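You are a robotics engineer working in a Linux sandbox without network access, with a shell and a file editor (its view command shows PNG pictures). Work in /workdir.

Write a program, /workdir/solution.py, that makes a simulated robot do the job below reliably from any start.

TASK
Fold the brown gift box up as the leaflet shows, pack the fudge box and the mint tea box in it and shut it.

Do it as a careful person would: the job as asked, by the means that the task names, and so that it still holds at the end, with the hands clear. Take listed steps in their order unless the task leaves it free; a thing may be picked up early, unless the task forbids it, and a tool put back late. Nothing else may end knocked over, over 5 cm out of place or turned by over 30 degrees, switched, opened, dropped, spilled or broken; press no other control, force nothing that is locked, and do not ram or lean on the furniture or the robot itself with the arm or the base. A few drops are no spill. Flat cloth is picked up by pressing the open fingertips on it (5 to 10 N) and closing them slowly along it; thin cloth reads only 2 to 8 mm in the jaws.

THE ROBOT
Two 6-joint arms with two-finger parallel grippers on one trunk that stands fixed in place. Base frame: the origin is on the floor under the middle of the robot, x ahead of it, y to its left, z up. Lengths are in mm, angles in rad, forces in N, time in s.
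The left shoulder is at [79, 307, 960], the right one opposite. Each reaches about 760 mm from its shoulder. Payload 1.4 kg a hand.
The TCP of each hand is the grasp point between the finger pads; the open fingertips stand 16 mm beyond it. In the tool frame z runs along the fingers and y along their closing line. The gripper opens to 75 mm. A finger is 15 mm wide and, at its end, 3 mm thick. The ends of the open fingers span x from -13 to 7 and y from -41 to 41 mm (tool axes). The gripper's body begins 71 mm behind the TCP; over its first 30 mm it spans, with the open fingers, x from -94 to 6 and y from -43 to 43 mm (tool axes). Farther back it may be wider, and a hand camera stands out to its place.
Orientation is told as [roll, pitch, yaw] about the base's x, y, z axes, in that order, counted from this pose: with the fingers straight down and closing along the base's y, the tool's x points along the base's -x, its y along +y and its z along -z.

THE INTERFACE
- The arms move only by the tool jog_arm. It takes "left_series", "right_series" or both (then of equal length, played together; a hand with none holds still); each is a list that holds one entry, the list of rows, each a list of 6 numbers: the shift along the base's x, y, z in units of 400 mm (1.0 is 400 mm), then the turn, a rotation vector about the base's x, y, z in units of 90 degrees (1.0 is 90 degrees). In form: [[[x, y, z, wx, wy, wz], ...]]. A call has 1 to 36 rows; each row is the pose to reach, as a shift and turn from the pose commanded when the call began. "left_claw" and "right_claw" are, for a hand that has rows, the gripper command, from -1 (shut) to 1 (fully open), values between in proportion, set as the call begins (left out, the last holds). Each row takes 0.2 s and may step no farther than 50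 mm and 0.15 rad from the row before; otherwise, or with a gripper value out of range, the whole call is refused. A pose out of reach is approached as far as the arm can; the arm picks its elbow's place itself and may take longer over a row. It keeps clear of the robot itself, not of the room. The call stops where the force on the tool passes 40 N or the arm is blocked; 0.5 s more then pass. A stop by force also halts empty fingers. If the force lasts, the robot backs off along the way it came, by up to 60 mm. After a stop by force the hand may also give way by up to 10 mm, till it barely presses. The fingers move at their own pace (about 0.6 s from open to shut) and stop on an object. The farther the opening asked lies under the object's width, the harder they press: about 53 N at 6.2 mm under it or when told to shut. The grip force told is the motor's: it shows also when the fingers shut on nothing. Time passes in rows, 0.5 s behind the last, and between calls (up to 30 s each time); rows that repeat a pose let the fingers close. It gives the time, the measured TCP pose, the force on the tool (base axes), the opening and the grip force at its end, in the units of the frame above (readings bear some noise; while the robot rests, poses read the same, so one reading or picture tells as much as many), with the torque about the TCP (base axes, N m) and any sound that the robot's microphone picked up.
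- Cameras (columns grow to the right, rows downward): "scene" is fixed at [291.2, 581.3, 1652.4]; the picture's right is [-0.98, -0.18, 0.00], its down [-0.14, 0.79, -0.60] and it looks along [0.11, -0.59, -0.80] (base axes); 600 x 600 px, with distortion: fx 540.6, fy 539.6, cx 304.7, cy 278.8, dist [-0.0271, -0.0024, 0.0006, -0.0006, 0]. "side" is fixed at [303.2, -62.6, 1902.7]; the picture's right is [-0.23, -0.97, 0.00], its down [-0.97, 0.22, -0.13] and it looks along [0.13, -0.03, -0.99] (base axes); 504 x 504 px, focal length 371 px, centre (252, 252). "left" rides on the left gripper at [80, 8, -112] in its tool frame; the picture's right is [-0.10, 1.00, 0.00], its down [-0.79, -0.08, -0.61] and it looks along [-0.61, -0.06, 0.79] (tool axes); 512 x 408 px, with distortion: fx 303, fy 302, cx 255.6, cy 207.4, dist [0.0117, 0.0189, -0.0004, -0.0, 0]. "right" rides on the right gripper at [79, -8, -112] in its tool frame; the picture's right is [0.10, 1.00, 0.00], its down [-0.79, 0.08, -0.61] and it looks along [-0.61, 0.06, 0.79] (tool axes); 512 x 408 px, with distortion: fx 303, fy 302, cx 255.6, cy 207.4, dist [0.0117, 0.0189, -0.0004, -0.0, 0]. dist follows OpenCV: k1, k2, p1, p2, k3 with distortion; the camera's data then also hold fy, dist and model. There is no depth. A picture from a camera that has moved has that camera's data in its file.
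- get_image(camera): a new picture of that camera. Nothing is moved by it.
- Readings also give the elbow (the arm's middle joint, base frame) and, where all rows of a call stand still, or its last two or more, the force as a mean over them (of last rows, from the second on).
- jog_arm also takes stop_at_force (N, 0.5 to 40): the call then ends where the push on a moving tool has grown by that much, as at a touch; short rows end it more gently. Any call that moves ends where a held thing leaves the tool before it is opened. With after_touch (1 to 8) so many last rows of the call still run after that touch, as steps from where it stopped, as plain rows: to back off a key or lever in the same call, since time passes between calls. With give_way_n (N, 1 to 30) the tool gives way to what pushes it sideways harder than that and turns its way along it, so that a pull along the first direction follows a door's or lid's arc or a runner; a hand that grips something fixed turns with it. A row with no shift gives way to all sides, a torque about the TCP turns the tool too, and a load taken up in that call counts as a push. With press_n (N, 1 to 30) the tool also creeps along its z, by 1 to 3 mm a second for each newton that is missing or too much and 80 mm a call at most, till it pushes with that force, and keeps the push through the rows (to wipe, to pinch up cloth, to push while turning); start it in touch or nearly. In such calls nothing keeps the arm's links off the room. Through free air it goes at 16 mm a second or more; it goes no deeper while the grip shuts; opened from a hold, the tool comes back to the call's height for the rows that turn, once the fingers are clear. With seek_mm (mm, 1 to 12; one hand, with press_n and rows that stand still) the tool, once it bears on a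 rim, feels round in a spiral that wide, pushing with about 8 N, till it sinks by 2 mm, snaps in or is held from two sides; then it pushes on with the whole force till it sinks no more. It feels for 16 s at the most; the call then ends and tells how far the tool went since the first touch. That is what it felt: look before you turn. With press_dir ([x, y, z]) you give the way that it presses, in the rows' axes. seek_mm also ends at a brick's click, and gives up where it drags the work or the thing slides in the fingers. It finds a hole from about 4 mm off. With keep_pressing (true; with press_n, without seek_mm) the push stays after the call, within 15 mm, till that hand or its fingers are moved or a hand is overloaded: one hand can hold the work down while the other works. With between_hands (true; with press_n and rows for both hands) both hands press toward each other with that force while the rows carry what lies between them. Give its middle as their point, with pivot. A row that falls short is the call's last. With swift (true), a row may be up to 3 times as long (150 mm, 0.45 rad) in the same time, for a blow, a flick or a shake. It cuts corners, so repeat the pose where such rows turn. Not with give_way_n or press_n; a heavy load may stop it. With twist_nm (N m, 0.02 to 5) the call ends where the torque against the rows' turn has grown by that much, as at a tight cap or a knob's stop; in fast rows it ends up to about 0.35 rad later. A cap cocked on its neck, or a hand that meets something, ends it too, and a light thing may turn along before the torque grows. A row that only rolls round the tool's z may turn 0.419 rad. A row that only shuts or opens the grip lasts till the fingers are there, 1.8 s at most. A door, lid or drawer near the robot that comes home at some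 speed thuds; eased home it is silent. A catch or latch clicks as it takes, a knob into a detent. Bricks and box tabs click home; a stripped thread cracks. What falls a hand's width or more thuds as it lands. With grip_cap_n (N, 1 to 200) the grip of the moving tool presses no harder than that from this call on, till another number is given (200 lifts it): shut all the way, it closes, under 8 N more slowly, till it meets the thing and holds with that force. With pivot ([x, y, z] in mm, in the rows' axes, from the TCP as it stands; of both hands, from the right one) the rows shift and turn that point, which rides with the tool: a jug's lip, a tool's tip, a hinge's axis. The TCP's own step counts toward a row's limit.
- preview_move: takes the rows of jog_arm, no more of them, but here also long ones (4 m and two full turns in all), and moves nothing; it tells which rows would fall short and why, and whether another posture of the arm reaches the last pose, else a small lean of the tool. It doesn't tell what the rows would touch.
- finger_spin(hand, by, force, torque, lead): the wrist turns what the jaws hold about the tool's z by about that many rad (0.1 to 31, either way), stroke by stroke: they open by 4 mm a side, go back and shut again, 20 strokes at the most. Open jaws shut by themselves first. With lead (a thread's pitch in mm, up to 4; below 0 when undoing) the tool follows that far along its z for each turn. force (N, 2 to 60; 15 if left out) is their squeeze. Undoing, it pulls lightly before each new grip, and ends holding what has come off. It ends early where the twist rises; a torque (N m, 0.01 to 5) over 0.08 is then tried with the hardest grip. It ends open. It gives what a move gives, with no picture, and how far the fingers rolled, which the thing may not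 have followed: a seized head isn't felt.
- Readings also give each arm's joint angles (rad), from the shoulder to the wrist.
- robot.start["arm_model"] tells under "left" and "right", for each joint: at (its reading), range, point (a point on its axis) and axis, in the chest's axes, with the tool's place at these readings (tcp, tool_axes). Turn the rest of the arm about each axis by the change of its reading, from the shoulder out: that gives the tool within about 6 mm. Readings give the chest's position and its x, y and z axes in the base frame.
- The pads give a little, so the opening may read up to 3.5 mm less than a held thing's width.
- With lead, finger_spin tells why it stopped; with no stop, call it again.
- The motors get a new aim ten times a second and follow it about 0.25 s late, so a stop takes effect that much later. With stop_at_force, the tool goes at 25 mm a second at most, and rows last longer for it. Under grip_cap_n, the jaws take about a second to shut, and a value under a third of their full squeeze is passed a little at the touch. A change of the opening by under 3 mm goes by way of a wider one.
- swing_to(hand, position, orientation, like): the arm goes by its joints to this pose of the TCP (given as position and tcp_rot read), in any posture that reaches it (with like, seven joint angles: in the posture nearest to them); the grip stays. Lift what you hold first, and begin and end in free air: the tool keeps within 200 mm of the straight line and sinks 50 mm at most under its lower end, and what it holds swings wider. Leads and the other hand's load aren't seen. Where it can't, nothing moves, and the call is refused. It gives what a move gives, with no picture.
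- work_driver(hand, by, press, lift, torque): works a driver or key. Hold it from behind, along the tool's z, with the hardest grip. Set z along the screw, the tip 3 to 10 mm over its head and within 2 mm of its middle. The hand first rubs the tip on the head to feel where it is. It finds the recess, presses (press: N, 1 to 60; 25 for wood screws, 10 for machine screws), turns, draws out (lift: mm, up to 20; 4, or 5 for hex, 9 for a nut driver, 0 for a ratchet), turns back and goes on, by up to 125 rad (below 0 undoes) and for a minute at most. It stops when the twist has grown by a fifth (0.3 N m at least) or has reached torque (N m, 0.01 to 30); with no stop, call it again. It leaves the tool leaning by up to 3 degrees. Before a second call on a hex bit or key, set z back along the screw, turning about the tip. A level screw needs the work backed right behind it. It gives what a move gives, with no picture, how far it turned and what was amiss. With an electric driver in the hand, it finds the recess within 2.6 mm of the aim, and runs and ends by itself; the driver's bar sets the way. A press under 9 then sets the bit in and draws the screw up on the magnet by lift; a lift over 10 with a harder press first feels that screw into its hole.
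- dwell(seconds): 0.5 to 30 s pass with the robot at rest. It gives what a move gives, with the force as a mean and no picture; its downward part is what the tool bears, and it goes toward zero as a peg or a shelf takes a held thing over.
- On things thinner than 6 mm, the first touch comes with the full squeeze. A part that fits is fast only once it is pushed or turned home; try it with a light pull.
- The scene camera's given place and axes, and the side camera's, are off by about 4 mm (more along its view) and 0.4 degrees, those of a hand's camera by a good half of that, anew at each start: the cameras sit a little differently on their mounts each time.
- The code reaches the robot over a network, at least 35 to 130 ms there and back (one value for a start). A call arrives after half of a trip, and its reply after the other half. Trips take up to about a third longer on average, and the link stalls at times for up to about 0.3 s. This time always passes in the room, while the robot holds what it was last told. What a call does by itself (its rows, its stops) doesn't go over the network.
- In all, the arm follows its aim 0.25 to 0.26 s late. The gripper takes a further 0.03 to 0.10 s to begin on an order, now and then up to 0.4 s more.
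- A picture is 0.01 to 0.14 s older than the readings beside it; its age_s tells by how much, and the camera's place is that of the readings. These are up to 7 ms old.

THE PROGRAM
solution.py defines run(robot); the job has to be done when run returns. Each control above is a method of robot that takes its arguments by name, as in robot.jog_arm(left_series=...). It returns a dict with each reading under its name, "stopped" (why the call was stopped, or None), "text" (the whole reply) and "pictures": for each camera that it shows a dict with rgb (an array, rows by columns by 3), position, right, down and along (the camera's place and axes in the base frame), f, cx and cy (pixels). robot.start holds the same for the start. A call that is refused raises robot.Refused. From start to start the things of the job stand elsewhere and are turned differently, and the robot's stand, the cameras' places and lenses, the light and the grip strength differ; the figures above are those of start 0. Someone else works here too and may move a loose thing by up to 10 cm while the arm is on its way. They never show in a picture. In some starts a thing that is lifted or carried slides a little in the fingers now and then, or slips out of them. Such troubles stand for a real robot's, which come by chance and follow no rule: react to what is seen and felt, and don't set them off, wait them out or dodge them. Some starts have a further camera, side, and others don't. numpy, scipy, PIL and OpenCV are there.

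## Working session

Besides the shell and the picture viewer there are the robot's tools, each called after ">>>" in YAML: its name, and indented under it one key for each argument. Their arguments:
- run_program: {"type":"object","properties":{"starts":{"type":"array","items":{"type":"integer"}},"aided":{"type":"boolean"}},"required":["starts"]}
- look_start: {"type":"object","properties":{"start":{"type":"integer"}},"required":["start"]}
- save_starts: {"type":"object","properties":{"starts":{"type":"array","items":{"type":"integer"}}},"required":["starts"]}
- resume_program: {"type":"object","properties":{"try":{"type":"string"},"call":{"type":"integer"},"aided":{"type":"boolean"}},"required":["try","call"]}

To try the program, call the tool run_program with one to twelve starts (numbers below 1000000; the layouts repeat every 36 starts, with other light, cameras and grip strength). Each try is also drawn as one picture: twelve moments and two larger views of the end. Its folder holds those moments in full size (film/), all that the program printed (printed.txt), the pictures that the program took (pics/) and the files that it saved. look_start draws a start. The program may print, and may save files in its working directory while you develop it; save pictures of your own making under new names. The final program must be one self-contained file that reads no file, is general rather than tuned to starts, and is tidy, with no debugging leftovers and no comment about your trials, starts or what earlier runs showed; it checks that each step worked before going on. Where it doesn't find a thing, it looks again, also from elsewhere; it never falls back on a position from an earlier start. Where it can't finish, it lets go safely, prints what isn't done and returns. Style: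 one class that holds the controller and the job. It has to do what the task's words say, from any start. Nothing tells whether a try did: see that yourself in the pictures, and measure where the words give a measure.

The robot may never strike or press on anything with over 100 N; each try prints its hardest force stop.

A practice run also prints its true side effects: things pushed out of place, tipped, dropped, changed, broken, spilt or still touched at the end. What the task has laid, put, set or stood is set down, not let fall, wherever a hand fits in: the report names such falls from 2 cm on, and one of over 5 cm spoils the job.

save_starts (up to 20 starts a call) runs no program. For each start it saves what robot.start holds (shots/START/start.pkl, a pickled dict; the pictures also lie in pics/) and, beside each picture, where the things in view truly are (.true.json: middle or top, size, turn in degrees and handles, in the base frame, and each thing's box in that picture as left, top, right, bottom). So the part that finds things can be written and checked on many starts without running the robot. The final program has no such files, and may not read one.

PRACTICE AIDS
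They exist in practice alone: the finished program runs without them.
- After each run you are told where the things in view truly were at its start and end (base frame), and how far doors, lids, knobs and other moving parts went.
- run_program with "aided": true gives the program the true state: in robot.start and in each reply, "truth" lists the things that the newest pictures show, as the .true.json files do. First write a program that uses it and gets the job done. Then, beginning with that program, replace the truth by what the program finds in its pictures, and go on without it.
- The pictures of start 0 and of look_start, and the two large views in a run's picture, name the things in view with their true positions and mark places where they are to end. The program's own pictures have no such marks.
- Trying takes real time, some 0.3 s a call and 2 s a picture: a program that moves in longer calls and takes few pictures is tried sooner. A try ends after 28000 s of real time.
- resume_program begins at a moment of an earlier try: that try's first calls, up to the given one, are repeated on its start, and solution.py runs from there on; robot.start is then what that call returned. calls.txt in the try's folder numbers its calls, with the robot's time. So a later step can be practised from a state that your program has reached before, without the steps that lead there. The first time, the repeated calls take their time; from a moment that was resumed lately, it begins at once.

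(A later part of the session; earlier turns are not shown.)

```bash
cd /workdir && for r in 057_start0 057_start3 057_start14 057_start22; do echo "== $r"; sed -n '/^== 16/,$p' runs/$r/dev.txt | sed 's/\[ */[/g; s/  */ /g; s/Lbaea.*li=/li=/' | cut -c1-170 | grep -v NOTE | head -16; done; sed -n '/def tuck_in/,/the steps of the job/p' /tmp/src_055/g_lid.py
```

```text
== 057_start0
== 16 call 461 t=730 bawa=87 frwa=90 Lbaea=90 Lfrea=90 Linwa=99 Lliwi=87 Louwa=90 Lwato=80 Rbaea=90 Rfrea=90 Rinwa=100 Rliwi=85 Rouwa=90 Rwato=79 box[399, -1, 741]-1/0
 bend the tuck flap f[407, 37, 753]179/0 m[410, -44, 753]-1/0
#466 EST 0.51 [400.3 1. 0.2] d[-0.1 -1. -0. ] | bawa=87 frwa=90 Lbaea=90 Lfrea=90 Linwa=99 Lliwi=87 Louwa=90 Lwato=80 Rbaea=90 Rfrea=90 Rinwa=100 Rliwi=85 Rouwa=90 Rwato=
#470 lid held L[70 34 216] e[-1 -1 1] a0 F[-1 0 10] g2.2 R[-21 344 189] e[0 0 -1] a0 F[0 1 0] g0.3 | bawa=87 frwa=90 Lbaea=90 Lfrea=90 Linwa=99 Lliwi=87 Louwa=90 Lwato=80
#471 flap bent 78 L[29 35 199] e[0 0 4] a1 F[0 1 7] g2.2 | bawa=87 frwa=90 li=10 Rbaea=90 Rfrea=90 Rinwa=100 Rliwi=85 Rouwa=90 Rwato=79 tufl=71 box[396, -2, 741]-1/0
#476 creased L[25 101 250] e[6 0 8] a2 F[2 -1 0] g45.2 | bawa=87 frwa=90 Lbaea=90 Lfrea=90 Linwa=99 Lliwi=87 Louwa=90 Lwato=80 Rbaea=90 Rfrea=90 Rinwa=100 Rliwi=85 Rouwa=
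#481 EST 0.50 [396.3 -0.4 1.3] d[-4. -1.4 1.1] | bawa=87 frwa=90 Lbaea=90 Lfrea=90 Linwa=99 Lliwi=87 Louwa=90 Lwato=80 Rbaea=90 Rfrea=90 Rinwa=100 Rliwi=85 Rouwa=90 Rwato
#481 SHOWS tuck flap 0.92 true 40.1
== 17 call 481 t=759 bawa=87 frwa=90 Lbaea=90 Lfrea=90 Linwa=99 Lliwi=87 Louwa=90 Lwato=80 Rbaea=90 Rfrea=90 Rinwa=100 Rliwi=85 Rouwa=90 Rwato=79 tufl=40 box[395, -3, 741
 shut the lid f[403, 36, 753]-180/0 m[408, -46, 753]0/0
#486 EST 0.52 [396.7 -1.5 1.3] d[0.4 -1.1 0. ] | bawa=87 frwa=90 Lbaea=90 Lfrea=90 Linwa=99 Lliwi=87 Louwa=90 Lwato=80 Rbaea=90 Rfrea=90 Rinwa=100 Rliwi=85 Rouwa=90 Rwato
#488 (0, 43, 12) 75 0.1 L[79 18 241] e[6 -1 4] a1 F[1 1 1] g75.0 | bawa=87 frwa=90 li=2 Rbaea=90 Rfrea=90 Rinwa=100 Rliwi=85 Rouwa=90 Rwato=79 tufl=41 box[395, -3, 741]0/
#489 (7, 60, 6) 75 0.0 L[45 17 215] e[-3 -1 -2] a1 F[2 0 2] g74.9 | bawa=90 frwa=90 li=12 Rbaea=90 Rfrea=90 Rinwa=100 Rliwi=85 Rouwa=90 Rwato=79 tufl=53 box[395, -3, 741]
#490 (11, 80, 0) 75 0.1 L[33 23 187] e[-4 5 -6] a2 F[-2 1 1] g74.9 | bawa=91 frwa=90 li=26 Rbaea=90 Rfrea=90 Rinwa=100 Rliwi=85 Rouwa=90 Rwato=79 tufl=50 box[395, -3, 741
#491 (11, 95, -4) 47 0.1 L[26 23 178] e[2 5 -2] a1 F[-2 1 3] g46.8 | bawa=91 frwa=90 li=29 Rbaea=90 Rfrea=90 Rinwa=100 Rliwi=86 Rouwa=90 Rwato=79 tufl=40 box[395, -3, 741
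#492 (12, 106, -7) 47 0.6 L[14 23 167] e[-10 6 -3] a3 F[-3 2 4] g47.5 | bawa=91 frwa=90 li=36 Rbaea=90 Rfrea=90 Rinwa=100 Rliwi=87 Rouwa=90 Rwato=79 tufl=40 box[395, -3, 
== 057_start3
== 16 call 480 t=756 bawa=89 frwa=90 Lbaea=90 Lfrea=90 Linwa=93 Lliwi=88 Louwa=90 Lwato=87 Rbaea=90 Rfrea=90 Rinwa=99 Rliwi=86 Rouwa=90 Rwato=80 box[407, 9, 741]-3/0
 bend the tuck flap f[415, 47, 753]176/0 m[417, -33, 753]-5/0
#485 EST 0.56 [401.4 -0.4 -3.3] d[-0. 0.1 -0.2] | bawa=89 frwa=90 Lbaea=90 Lfrea=90 Linwa=93 Lliwi=88 Louwa=90 Lwato=87 Rbaea=90 Rfrea=90 Rinwa=99 Rliwi=86 Rouwa=90 Rwato
#489 lid held L[69 33 212] e[-2 -2 -2] a1 F[2 -1 10] g2.0 R[-3 346 189] e[-1 0 -1] a0 F[0 1 0] g0.0 | bawa=89 frwa=90 li=-2 Rbaea=90 Rfrea=90 Rinwa=99 Rliwi=86 Rouwa=90 R
#490 flap bent 78 L[28 34 198] e[-1 -1 3] a1 F[0 2 6] g2.0 | bawa=89 frwa=90 li=7 Rbaea=90 Rfrea=90 Rinwa=99 Rliwi=86 Rouwa=90 Rwato=80 tufl=72 box[406, 11, 741]-4/0
#495 creased L[24 101 248] e[5 0 6] a2 F[2 0 0] g45.0 | bawa=89 frwa=90 Lbaea=90 Lfrea=90 Linwa=93 Lliwi=88 Louwa=90 Lwato=87 Rbaea=90 Rfrea=90 Rinwa=99 Rliwi=86 Rouwa=90
#500 EST 0.60 [398.5 0.7 -5.2] d[-2.9 1. -1.9] | bawa=89 frwa=90 Lbaea=90 Lfrea=90 Linwa=93 Lliwi=88 Louwa=90 Lwato=87 Rbaea=90 Rfrea=90 Rinwa=99 Rliwi=86 Rouwa=90 Rwato=
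#500 SHOWS tuck flap 0.92 true 40.3
== 17 call 500 t=784 bawa=89 frwa=90 Lbaea=90 Lfrea=90 Linwa=93 Lliwi=88 Louwa=90 Lwato=87 Rbaea=90 Rfrea=90 Rinwa=99 Rliwi=86 Rouwa=90 Rwato=80 tufl=40 box[406, 9, 741]-
 shut the lid f[415, 48, 753]175/0 m[415, -32, 753]-6/0
#505 EST 0.65 [398.7 0.7 -5.2] d[0.2 0. 0. ] | bawa=89 frwa=90 Lbaea=90 Lfrea=90 Linwa=93 Lliwi=88 Louwa=90 Lwato=87 Rbaea=90 Rfrea=90 Rinwa=99 Rliwi=86 Rouwa=90 Rwato=80
#507 (0, 43, 12) 75 0.1 L[75 17 239] e[2 -1 2] a1 F[2 0 0] g75.0 | bawa=89 frwa=90 li=2 Rbaea=90 Rfrea=90 Rinwa=99 Rliwi=86 Rouwa=90 Rwato=80 tufl=40 box[406, 9, 741]-3/0
#508 (7, 60, 6) 75 0.1 L[47 18 216] e[-2 -1 -1] a1 F[4 0 3] g74.9 | bawa=91 frwa=90 li=12 Rbaea=90 Rfrea=90 Rinwa=99 Rliwi=86 Rouwa=90 Rwato=80 tufl=50 box[406, 9, 741]-3
#509 (11, 80, 0) 75 0.0 L[35 22 189] e[-1 4 -5] a1 F[-2 0 2] g74.9 | bawa=91 frwa=90 li=26 Rbaea=90 Rfrea=90 Rinwa=99 Rliwi=86 Rouwa=90 Rwato=80 tufl=48 box[406, 9, 741]-
#510 (11, 95, -4) 47 0.2 L[22 22 178] e[-2 4 -3] a1 F[-2 1 4] g47.0 | bawa=91 frwa=90 li=30 Rbaea=90 Rfrea=90 Rinwa=100 Rliwi=86 Rouwa=90 Rwato=80 tufl=40 box[406, 9, 741
#511 (12, 106, -7) 47 0.8 L[14 22 169] e[-11 4 -1] a3 F[-4 1 4] g47.3 | bawa=91 frwa=90 li=35 Rbaea=90 Rfrea=90 Rinwa=100 Rliwi=87 Rouwa=90 Rwato=80 tufl=40 box[406, 9, 7
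== 057_start14
== 16 call 483 t=773 bawa=88 frwa=90 Lbaea=90 Lfrea=90 Linwa=100 Lliwi=86 Louwa=90 Lwato=79 Rbaea=90 Rfrea=90 Rinwa=89 Rliwi=88 Rouwa=90 Rwato=90 box[399, -2, 741]-2/0
 bend the tuck flap f[407, 38, 753]-3/0 m[410, -42, 753]177/0
#488 EST 0.51 [402. 1.1 -2.8] d[-0.6 -0.9 -0.1] | bawa=88 frwa=90 Lbaea=90 Lfrea=90 Linwa=100 Lliwi=86 Louwa=90 Lwato=79 Rbaea=90 Rfrea=90 Rinwa=89 Rliwi=88 Rouwa=90 Rwat
#492 lid held L[71 34 210] e[-1 -1 -4] a0 F[1 0 8] g2.0 R[-5 343 189] e[0 -2 -1] a0 F[1 0 1] g0.0 | bawa=88 frwa=90 Lbaea=90 Lfrea=90 Linwa=100 Lliwi=86 Louwa=90 Lwato=79
#493 flap bent 82 L[28 35 195] e[-1 0 1] a1 F[-1 -1 6] g2.0 | bawa=88 frwa=90 li=12 Rbaea=90 Rfrea=90 Rinwa=89 Rliwi=88 Rouwa=90 Rwato=90 tufl=72 box[398, 0, 741]-4/0
#498 creased L[25 101 247] e[6 1 5] a2 F[2 -1 0] g44.9 | bawa=88 frwa=90 Lbaea=90 Lfrea=90 Linwa=100 Lliwi=86 Louwa=90 Lwato=79 Rbaea=90 Rfrea=90 Rinwa=89 Rliwi=88 Rouwa=
#503 EST 0.38 [398.1 5.4 -2.7] d[-3.9 4.3 0.1] | bawa=88 frwa=90 Lbaea=90 Lfrea=90 Linwa=100 Lliwi=86 Louwa=90 Lwato=79 Rbaea=90 Rfrea=90 Rinwa=89 Rliwi=88 Rouwa=90 Rwato
#503 SHOWS tuck flap 0.97 true 40.3
== 17 call 503 t=802 bawa=88 frwa=90 Lbaea=90 Lfrea=90 Linwa=100 Lliwi=86 Louwa=90 Lwato=79 Rbaea=90 Rfrea=90 Rinwa=89 Rliwi=88 Rouwa=90 Rwato=90 tufl=40 box[398, 2, 741]
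 shut the lid f[407, 41, 753]-3/0 m[409, -39, 753]177/0
#508 EST 0.41 [398.6 5.4 -2.8] d[0.5 -0. -0.2] | bawa=88 frwa=90 Lbaea=90 Lfrea=90 Linwa=100 Lliwi=86 Louwa=90 Lwato=79 Rbaea=90 Rfrea=90 Rinwa=89 Rliwi=88 Rouwa=90 Rwato
#510 (0, 43, 12) 75 0.1 L[76 15 240] e[3 -3 4] a1 F[3 0 1] g74.8 | bawa=88 frwa=90 li=2 Rbaea=90 Rfrea=90 Rinwa=89 Rliwi=88 Rouwa=90 Rwato=90 tufl=41 box[398, 2, 741]-3/0
#511 (7, 60, 6) 75 0.1 L[45 17 215] e[-3 -1 -2] a1 F[3 -1 1] g74.8 | bawa=90 frwa=90 li=12 Rbaea=90 Rfrea=90 Rinwa=90 Rliwi=88 Rouwa=90 Rwato=90 tufl=53 box[398, 2, 741]-
#512 (11, 80, 0) 75 0.0 L[35 20 190] e[-1 2 -4] a1 F[-3 0 2] g74.8 | bawa=91 frwa=90 li=26 Rbaea=90 Rfrea=90 Rinwa=90 Rliwi=88 Rouwa=90 Rwato=90 tufl=47 box[398, 2, 741]-
#513 (11, 95, -4) 47 0.7 L[24 22 179] e[0 4 -1] a1 F[-3 1 4] g46.8 | bawa=91 frwa=90 li=30 Rbaea=90 Rfrea=90 Rinwa=90 Rliwi=88 Rouwa=90 Rwato=90 tufl=40 box[398, 2, 741]-
#514 (12, 106, -7) 47 1.0 L[14 21 170] e[-10 4 0] a3 F[-6 2 5] g47.3 | bawa=91 frwa=90 li=35 Rbaea=90 Rfrea=90 Rinwa=90 Rliwi=88 Rouwa=90 Rwato=90 tufl=40 box[398, 2, 741
== 057_start22
== 16 call 467 t=741 bawa=88 frwa=90 Lbaea=90 Lfrea=90 Linwa=100 Lliwi=88 Louwa=90 Lwato=79 Rbaea=90 Rfrea=90 Rinwa=100 Rliwi=84 Rouwa=90 Rwato=79 box[398, -1, 741]0/0
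 bend the tuck flap f[404, 39, 753]178/0 m[409, -42, 753]-2/0
#472 EST 0.78 [400.5 -0.9 -0.4] d[-0.3 -0. 0.1] | bawa=88 frwa=90 Lbaea=90 Lfrea=90 Linwa=100 Lliwi=88 Louwa=90 Lwato=79 Rbaea=90 Rfrea=90 Rinwa=100 Rliwi=84 Rouwa=90 Rwa
#476 lid held L[71 34 215] e[0 -1 0] a0 F[1 0 10] g2.1 R[-18 345 190] e[0 0 0] a0 F[-1 0 0] g0.0 | bawa=88 frwa=90 Lbaea=90 Lfrea=90 Linwa=100 Lliwi=88 Louwa=90 Lwato=79 
#477 flap bent 80 L[29 35 196] e[0 0 2] a1 F[-1 2 6] g2.1 | bawa=88 frwa=90 li=9 Rbaea=90 Rfrea=90 Rinwa=100 Rliwi=84 Rouwa=90 Rwato=79 tufl=73 box[396, 0, 741]-2/0
#482 creased L[25 101 249] e[6 0 7] a2 F[1 -1 1] g44.6 | bawa=88 frwa=90 Lbaea=90 Lfrea=90 Linwa=100 Lliwi=88 Louwa=90 Lwato=79 Rbaea=90 Rfrea=90 Rinwa=100 Rliwi=84 Rouwa
#487 EST 0.70 [396.6 -0.7 -0.7] d[-3.9 0.1 -0.3] | bawa=88 frwa=90 Lbaea=90 Lfrea=90 Linwa=100 Lliwi=88 Louwa=90 Lwato=79 Rbaea=90 Rfrea=90 Rinwa=100 Rliwi=84 Rouwa=90 Rw
#487 SHOWS tuck flap 0.94 true 41.1
== 17 call 487 t=770 bawa=88 frwa=90 Lbaea=90 Lfrea=90 Linwa=100 Lliwi=88 Louwa=90 Lwato=79 Rbaea=90 Rfrea=90 Rinwa=100 Rliwi=84 Rouwa=90 Rwato=79 tufl=41 box[395, -1, 74
 shut the lid f[402, 39, 753]178/0 m[406, -42, 753]-2/0
#492 EST 0.67 [396.6 -0.7 -0.7] d[0. 0. 0.1] | bawa=88 frwa=90 Lbaea=90 Lfrea=90 Linwa=100 Lliwi=88 Louwa=90 Lwato=79 Rbaea=90 Rfrea=90 Rinwa=100 Rliwi=84 Rouwa=90 Rwato=
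#494 (0, 43, 12) 75 0.1 L[78 18 239] e[4 0 3] a1 F[3 -1 1] g74.6 | bawa=88 frwa=90 li=2 Rbaea=90 Rfrea=90 Rinwa=100 Rliwi=84 Rouwa=90 Rwato=79 tufl=42 box[395, -1, 741]-1
#495 (7, 60, 6) 75 0.3 L[46 18 217] e[-2 0 0] a1 F[2 0 1] g74.5 | bawa=90 frwa=90 li=12 Rbaea=90 Rfrea=90 Rinwa=100 Rliwi=84 Rouwa=90 Rwato=79 tufl=53 box[395, -1, 741]-1
#496 (11, 80, 0) 75 0.0 L[34 20 190] e[-2 2 -4] a1 F[-1 0 2] g74.5 | bawa=91 frwa=90 li=26 Rbaea=90 Rfrea=90 Rinwa=100 Rliwi=84 Rouwa=90 Rwato=79 tufl=50 box[395, -1, 741
#497 (11, 95, -4) 47 0.5 L[23 22 179] e[-1 5 -2] a1 F[-3 1 4] g47.6 | bawa=91 frwa=90 li=31 Rbaea=90 Rfrea=90 Rinwa=100 Rliwi=86 Rouwa=90 Rwato=79 tufl=41 box[395, -1, 74
#498 (12, 106, -7) 47 1.1 L[13 22 168] e[-11 5 -2] a4 F[-3 2 4] g47.6 | bawa=91 frwa=90 li=37 Rbaea=90 Rfrea=90 Rinwa=100 Rliwi=87 Rouwa=90 Rwato=79 tufl=41 box[395, -1, 
    def tuck_in(self, hand):
        """Folds the tuck flap in with one finger, backs the lid with the other and carries both down between the jaws.

        The other hand then takes the lid over and presses it shut.
        """
        def astride(lid, flap, ahead, back=0.0, down=0.0, off=0.0):
            hinge, rotation = self.flap_frame(lid, flap)
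            point, normal = hinge + rotation @ vec(1.5 + off, 22, 44), turn('y', -lid)[:, 0]
            axes = turn('y', -ahead) @ tool(np.interp(point[2], (130, 240), (40, 54)), 0, -90)
            gap = min((1.5 + (hinge - point) @ normal) / cos(lid - ahead), OPEN) if flap > 90 else OPEN
            return self.pad(hand, point - 6 * axes[:, 0], axes, -1, (back, 0, -down), gap), gap

        def on_lid(lid, force=0.0, off=0.0):
            fold = turn('y', -lid)
            return self.touch(other, LID_HINGE + fold @ vec(1.5 + off, 55, 100), tool(46, -5, -90), -fold[:, 0], force * DOWN)

        other = OTHER[hand]
        lid, flap = self.angles['lid'], self.angles['tuck flap']
        self.move({hand: [self.at(hand, (30, 200, 265), tool(54, 14, -90))] + [astride(lid, flap, 14, off=off)[0] for off in (40, 10)]},
                  gaps={hand: OPEN})
        for stage in ((lid, flap, 12), (7, 60, 6, -0.8, 1.8), (11, 80, 0, 0, 3.6), (11, 95, -4, 0.8, 4.2), (12, 106, -7, 0.5, 4.2),
                      (22, 112, -9, -1, 4.3), (40, 112, 6, -0.8, 3.8), (54, 112, 20, -0.5, 3.2), (63, 112, 29, 0, 3.2), (70, 112, 34, 0, 3.2)):
            pose, gap = astride(*stage)
            self.move({hand: pose}, step=8, rest=1, gaps={hand: gap} if abs(gap - self.gap(hand)) > 3.2 else None)
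            self.angles.update({'lid': stage[0], 'tuck flap': stage[1]})
            self.trace(f'{stage[:3]} {gap:.0f} {self.reading[hand + "_gripper_force"]}')
        self.move({other: [self.at(other, (-15, 170, 180), tool(46, -5, -90)), on_lid(62, off=25), on_lid(62)]}, gaps={other: 0})
        self.move({other: [on_lid(68, 1), on_lid(75, 3.5)]}, step=6, rest=1)
        self.trace('taken')
        tip, axes, _ = pose
        self.move({hand: [(tip - back * axes[:, 2], axes, np.zeros(3)) for back in (0, 15, 70)]}, step=10, gaps={hand: gap + 6})
        self.trace('let go')
        self.move({other: [on_lid(82, 4.5), on_lid(90, 6), on_lid(91, 9)]}, step=5, rest=2)
        self.trace('shut')
        self.wait(6)
        self.move({other: [on_lid(90), on_lid(90, off=50)]}, step=8, rest=1)
        self.trace('off')
```

```bash
cd /workdir && ls tools /tmp/*.py; cat tools/show.py | head -40; ls runs/067_start14/pics | grep png | tr '\n' ' '
```

```text
/tmp/a.py
/tmp/a1.py
/tmp/a2.py
/tmp/col.py
/tmp/d.py
/tmp/d1.py
/tmp/d2.py
/tmp/d3.py
/tmp/d4.py
/tmp/d5.py
/tmp/d6.py
/tmp/d7.py
/tmp/e1.py
/tmp/it.py
/tmp/it2.py
/tmp/it3.py
/tmp/k1.py
/tmp/k2.py
/tmp/lay.py
/tmp/m.py
/tmp/p.py
/tmp/r.py
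/tmp/s.py
/tmp/s1.py
/tmp/s2.py
/tmp/s3.py
/tmp/s4.py
/tmp/s5.py
/tmp/sp.py
/tmp/t.py

tools:
apex.py
build.py
chk.py
col.py
col2.py
common.py
dev.py
devtail.py
fitflat.py
hid.py
jid.py
last.sh
lay.pkl
layouts.pkl
model.py
ov.py
p.sh
rect.py
seg.py
sheet.py
show.py
stiff.py
sub.py
summ.py
t1.py
t2.py
t3.py
tops.py
tops2.py
wr.py
"""show.py RUN regex cols width [zoom] : logged pictures with the model drawn on"""
import sys,re; sys.path.insert(0,'/workdir/tools')
from chk import *
run=sys.argv[1]
if run=='last': run=sorted(glob.glob('/workdir/runs/*'))[-1].split('/')[-1]
L=loadlog(run); ims=[]; zoom=float(sys.argv[5]) if len(sys.argv)>5 else 1; ov=len(sys.argv)<7
E=[e for e in L['log'] if e[1]=='get_image']
for i,e in enumerate(E):
    if not re.search(sys.argv[2],f"{e[0]}_{e[2]['camera']}"): continue
    g,v=viewof(e); im=v.rgb[...,::-1].copy(); im=(255*(im/255.)**.8).astype(np.uint8); k=2
    im=cv2.resize(im,None,fx=k,fy=k,interpolation=cv2.INTER_CUBIC)
    nxt=next((x for x in E[i+1:] if x[0]>e[0] and not all(y[1]=='get_image' for y in L['log'] if e[0]<=y[0]<=x[0])),None)
    if ov:
        for P in g.panels(level=3):
            q,d=g.project(v,P)
            if d.min()>10: cv2.polylines(im,[np.round((q*k+(k-1)/2)*8).astype(np.int32)],True,(255,255,0),1,cv2.LINE_AA,3)
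    H,W=im.shape[:2]
    c=(g.project(v,v.tip if v.name in S.HANDS else vec(g.box[0],g.box[1],780))[0]*k); w=W/zoom; h=w*.8
    x0=int(np.clip(c[0]-w/2,0,W-w)); y0=int(np.clip(c[1]-h/2,0,max(H-h,0))); im=im[y0:y0+int(h),x0:x0+int(w)]
    if v.name in S.HANDS: im=im[::-1,::-1]
    im=cv2.resize(im,(800,640)); cv2.putText(im,f'{e[0]} {v.name}',(6,30),0,1,(255,255,0),2); ims.append(im)
sheet(ims,int(sys.argv[3]),int(sys.argv[4])); print(run,len(ims))
498_left.png 499_right.png 500_scene.png 501_side.png 517_left.png 518_right.png 519_scene.png 520_side.png 522_left.png 523_right.png 524_scene.png 525_side.png 541_left.png 542_right.png 543_scene.png 544_side.png 556_left.png 557_right.png 558_scene.png 559_side.png 
```

```bash
cd /workdir && cat tools/chk.py; python3 tools/show.py 067_start14 '^(450|451|452|453|468|469|470|471)_' 4 1600 1.0
```

```text
"""offline clearance checks and drawings"""
from dev import *
from scipy.spatial import cKDTree, ConvexHull
vec,tool,turn,cos,sin,unit=S.vec,S.tool,S.turn,S.cos,S.sin,S.unit
def hullpts(P,d=4):
    H=ConvexHull(P,qhull_options='QJ'); out=[]
    for t in H.simplices:
        a,b,c=P[t]; n=int(max(np.linalg.norm(b-a),np.linalg.norm(c-a),np.linalg.norm(c-b))/d)+1
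        i,j=np.meshgrid(np.arange(n+1),np.arange(n+1)); m=i+j<=n
        out.append(a+np.outer(i[m]/n,b-a)+np.outer(j[m]/n,c-a))
    return np.unique(np.round(np.vstack(out)/2)*2,axis=0)
F=S.FINGER
FS=[np.r_[F*(1,0,1),F][[0,1,2,k,6,7,8,9,k+7,13]] for k in (2,)]+[np.array([(x,y*t,z) for x,t,z in ((7,12,-40),(-42,12,-40),(-66,17,-57),(-94,22,-66),(-94,22,-87),(7,22,-87)) for y in (0,1)],float)]
FS[0]=np.array([(x,y*t,z) for x,t,z in ((7,3,0),(-8,3,0),(-42,12,-40),(7,12,-40)) for y in (0,1)],float)
FP=np.vstack([hullpts(f) for f in FS]); BODY=np.array([(x,y,z) for x in (-94,6) for y in (-43,43) for z in (-87,-112)],float); BP=hullpts(BODY,6)
def parts(g,hand,q,gap):
    tip,axes,_=g.true_pose(hand,q); _,_,axis,point=g.chain(hand,q); W=lambda P:tip+P@axes.T
    out={}
    for s,n in ((1,'f+'),(-1,'f-')):
        P=FP*(1,s,1)+(0,s*gap/2,0); far=P[:,2]<-14
        out[n]=(W(P[far]),0); out['tip'+n[1]]=(W(P[~far]),0)
    out['body']=(W(BP),0)
    wrist,cam=W(vec(-44,0,-125)),W(vec(80,0,-128))
    elbow=point[2]+55*unit(np.cross(point[3]-point[2],axis[2])*np.sign(axis[2]@np.cross(point[2]-point[1],point[3]-point[2])))
    for n,a,b,r in (('upper',point[1],point[2],42),('fore',elbow,point[3],36),('j4',point[3],point[4],36),('wrist',point[4],W(vec(-44,0,-140)),33),('stalk',wrist,cam,5),('cam',cam,cam,16),('j5',point[4]-40*axis[4],point[4]+42*axis[4],35)):
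        out[n]=(np.linspace(a,b,12),r)
    return out
def polypts(P,d=3):
    n=np.cross(P[1]-P[0],P[2]-P[0]); e1=unit(P[1]-P[0]); e2=unit(np.cross(n,e1)); Q=np.c_[(P-P[0])@e1,(P-P[0])@e2].astype(np.float32)
    G=np.array([(x,y) for x in np.arange(Q[:,0].min(),Q[:,0].max(),d) for y in np.arange(Q[:,1].min(),Q[:,1].max(),d) if cv2.pointPolygonTest(Q,(float(x),float(y)),False)>=0]).reshape(-1,2)
    return np.vstack([P[0]+np.outer(G[:,0],e1)+np.outer(G[:,1],e2),np.linspace(P,np.roll(P,-1,0),40).reshape(-1,3)])
def sh(n): return ''.join(w[0].upper() if w in S.HANDS else w[:2] for w in n.split())
LOC={}
def panelpts(g,angles):
    out={}
    for (n,pn),P in zip(S.PANELS.items(),g.panels(angles=angles)):
        O=np.c_[np.array(pn[3],float),np.zeros(len(P))]
        if n not in LOC: LOC[n]=polypts(O)
        A=np.linalg.lstsq(np.c_[O[:,:2],np.ones(len(O))],P,rcond=None)[0]
        out[n]=np.c_[LOC[n][:,:2],np.ones(len(LOC[n]))]@A
    return out
def trunk(X): return np.linalg.norm(np.clip(np.c_[X[:,0]-150,np.abs(X[:,2]-825)-15,np.abs(X[:,1])-450],0,None),axis=1).min()
FRAMES=[]
def check(g,tag,poses,angles=None,lim=6,qs=None,draw=True):
    """poses: hand -> (pose, gap)"""
    msg=[];P={};Q={}
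    for h,(pose,gap) in poses.items():
        q=qs[h] if qs else g.posture(h,*pose[:2])
        if q is None: msg.append(f'{h} UNREACHABLE'); continue
        L=g.arms[h].limits; m=np.degrees(np.minimum(q-L[:,0],L[:,1]-q)); msg.append(f'{h[0]} j{m.argmin()+1}:{m.min():.0f}')
        P[h]=parts(g,h,q,gap); Q[h]=(q,gap)
    pp={n:cKDTree(x) for n,x in panelpts(g,angles).items()}
    for h,ps in P.items():
        for n,(X,r) in ps.items():
            z=X[:,2].min()-r-740
            if z<lim and not (n[:3]=='tip' and z>-2.5): msg.append(f'{h[0]}.{n}/table {z:.0f}')
            for pn,T in pp.items():
                d=T.query(X,distance_upper_bound=r+lim+2)[0].min()-r-1.5
                if d<lim: msg.append(f'{h[0]}.{n}/{sh(pn)} {d:.0f}')
            d=trunk(X)-r
            if d<30 and n not in('upper',): msg.append(f'{h[0]}.{n}/trunk {d:.0f}')
    if len(P)==2:
        best=min((cKDTree(X).query(Y)[0].min()-r-s,n,m) for n,(X,r) in P['left'].items() for m,(Y,s) in P['right'].items())
        if best[0]<50: msg.append(f'ARMS {best[1]}/{best[2]} {best[0]:.0f}')
    print(tag,'|',', '.join(msg))
    if draw: FRAMES.append((tag,g.box.copy(),g.panels(angles=angles),P))
def render(frames=None,views=((-60,25),),w=400,cols=4,span=620,path='/workdir/v/a.png'):
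    ims=[]
    for tag,box,polys,P in frames or FRAMES:
        for az,el in views:
            d=turn('z',box[2]+az)@vec(cos(el),0,-sin(el)); r=unit(np.cross(d,(0,0,1))); up=np.cross(r,d); c=vec(box[0],box[1],830); k=w/span
            pr=lambda X:np.c_[(X-c)@r*k+w/2,w*.4-(X-c)@up*k]
            im=np.full((int(w*.75),w,3),235,np.uint8); items=[]
            for p in polys: items.append(((p.mean(0)-c)@d+(300 if p[:,2].max()<745 else 0),'p',p,None))
            for h,ps in P.items():
                for n,(X,rad) in ps.items():
                    if n in('upper',): continue
                    items.append(((X.mean(0)-c)@d,'s',X,(rad,(160,90,60) if h=='left' else (60,60,170))))
            for _,t,X,e in sorted(items,key=lambda x:-x[0]):
                ov=im.copy()
                if t=='p': q=pr(X).astype(np.int32); cv2.fillPoly(ov,[q],(120,170,210)); col=(40,70,110)
                else:
                    q=pr(X); col=e[1]
                    if e[0]: q=(q[:,None]+e[0]*k*np.c_[np.cos(np.arange(0,6.3,.4)),np.sin(np.arange(0,6.3,.4))]).reshape(-1,2)
                    q=cv2.convexHull(q.astype(np.int32)); cv2.fillPoly(ov,[q],tuple(x+60 for x in col))
                im=cv2.addWeighted(im,.35,ov,.65,0); cv2.polylines(im,[q],True,col,1,cv2.LINE_AA)
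            cv2.putText(im,tag,(4,14),0,.45,(0,0,0)); ims.append(im)
    sheet(ims,cols,path=path)

def watch(g,verbose=True,panels=True):
    """checks every call of a dry run: joint margins, trunk, other arm (aimed and commanded poses), panels"""
    play=g.play; gaps={h:g.gap(h) for h in S.HANDS}; g.calls=0; g.warn=[]
    def cmd(h,q,push): return q+push@g.true_pose(h,q)[2][:3]/S.STIFFNESS
    def thin(ps): return {n:(X if r else X[::4],r) for n,(X,r) in ps.items()}
    def p2(paths,gp=None,**o):
        gaps.update(gp or {}); n=len(next(iter(paths.values()))); worst={}; hit={}
        pp={k:cKDTree(x) for k,x in panelpts(g,None).items()} if panels else {}
        def note(k,d,w):
            if d<worst.get(k,(1e9,))[0]: worst[k]=(d,w)
        for i in sorted({*range(0,n,2),n-1}):
            st={h:paths[h][i] if h in paths else (g.arms[h].aim,g.arms[h].push) for h in S.HANDS}
            for kind in ('aim','cmd'):
                if kind=='cmd' and not any(np.any(p) for _,p in st.values()): continue
                Q={h:q if kind=='aim' else cmd(h,q,p) for h,(q,p) in st.items()}; P={h:thin(parts(g,h,Q[h],gaps[h])) for h in Q}
                for h in paths:
                    L=g.arms[h].limits; m=np.degrees(np.minimum(Q[h]-L[:,0],L[:,1]-Q[h])); note('joint',m.min(),f'{h[0]}{m.argmin()+1}')
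                    for nm,(X,r) in P[h].items():
                        if nm!='upper': note('trunk',trunk(X)-r,f'{h[0]}.{nm}/{kind}')
                        if kind=='aim':
                            if nm[:3]!='tip': note('table',X[:,2].min()-r-740,f'{h[0]}.{nm}')
                            for pn,T in pp.items():
                                d=T.query(X,distance_upper_bound=r+8)[0].min()-r-1.5
                                if d<3 and nm[:3]!='tip': hit[f'{h[0]}.{nm}/{sh(pn)}']=1
                A={h:(np.vstack([X for X,r in P[h].values()]),np.concatenate([[r]*len(X) for X,r in P[h].values()]),sum([[k]*len(X) for k,(X,r) in P[h].items()],[])) for h in P}
                from scipy.spatial.distance import cdist
                D=cdist(A['left'][0],A['right'][0])-A['left'][1][:,None]-A['right'][1]; a,b=np.unravel_index(D.argmin(),D.shape); note('arms',D[a,b],f"{A['left'][2][a]}/{A['right'][2][b]}/{kind}")
        play(paths,gp,**o); g.calls+=1
        lim=dict(joint=8,trunk=32,table=4,arms=30); msg=[f'{k} {d:.0f} {w}' for k,(d,w) in worst.items() if d<lim[k]]+list(hit)
        if msg:
            fr=sys._getframe(1); names=[]
            while fr and len(names)<3:
                if fr.f_code.co_name not in('move','swing','<module>'): names.append(fr.f_code.co_name)
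                fr=fr.f_back
            g.warn.append(msg)
            if verbose: print(f'call {g.calls}','<'.join(names[:2]),':',', '.join(msg))
    g.play=p2; g.measure=lambda *a,**k:1.0
    def frame(tag,angles=None): FRAMES.append((tag,g.box.copy(),g.panels(angles=angles),{h:parts(g,h,g.arms[h].aim,gaps[h]) for h in S.HANDS}))
    g.frame=frame; return g
def drawparts(g,v,im,hands=S.HANDS,k=1):
    for h in hands:
        for n,(X,r) in parts(g,h,g.joints(h),g.gap(h)).items():
            q,d=g.project(v,X)
            if d.min()<30: continue
            if r: q=(q[:,None]+(r*v.focal[0]/d)[:,None,None]*np.c_[np.cos(np.arange(0,6.3,.3)),np.sin(np.arange(0,6.3,.3))]).reshape(-1,2)
            cv2.polylines(im,[cv2.convexHull((q*k).astype(np.int32))],True,(0,255,255),1,cv2.LINE_AA)
    return im

from scipy.spatial.distance import cdist
def cloud(g,h,pose,gap,cmd=False,q=None):
    q=g.posture(h,*pose[:2]) if q is None else q
    if q is None: return None
    if cmd: q=q+pose[2]@g.true_pose(h,q)[2][:3]/S.STIFFNESS
    L=g.arms[h].limits; ps={n:(X if r else X[::6],r) for n,(X,r) in parts(g,h,q,gap).items() if n!='upper'}
    return types.SimpleNamespace(q=q,X=np.vstack([X for X,r in ps.values()]),r=np.concatenate([[r]*len(X) for X,r in ps.values()]),n=np.array(sum([[k]*len(X) for k,(X,r) in ps.items()],[])),margin=np.degrees(np.minimum(q-L[:,0],L[:,1]-q)).min())
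def apart(a,b): return (cdist(a.X,b.X)-a.r[:,None]-b.r).min()
def ctrunk(a): return (np.linalg.norm(np.clip(np.c_[a.X[:,0]-150,np.abs(a.X[:,2]-825)-15,np.abs(a.X[:,1])-450],0,None),axis=1)-a.r).min()
def ctable(a): m=~np.char.startswith(a.n,'tip'); return (a.X[m,2]-a.r[m]).min()-740
def cpanel(a,T,skiptip=False):
    m=~np.char.startswith(a.n,'tip') if skiptip else slice(None); return (T.query(a.X[m])[0]-a.r[m]).min()-1.5
067_start14 7
```

View /workdir/v/a.png

```text
read_image /workdir/v/a.png failed: ret.returncode=1, ret.stderr=b'convert: the picture is 6400x2560 pixels; each side may be at most 4096\n'
```

```bash
cd /workdir && python3 tools/show.py 067_start14 '^(450|451|452|469|470|471)_' 3 480 1.0
```

```text
067_start14 6
```

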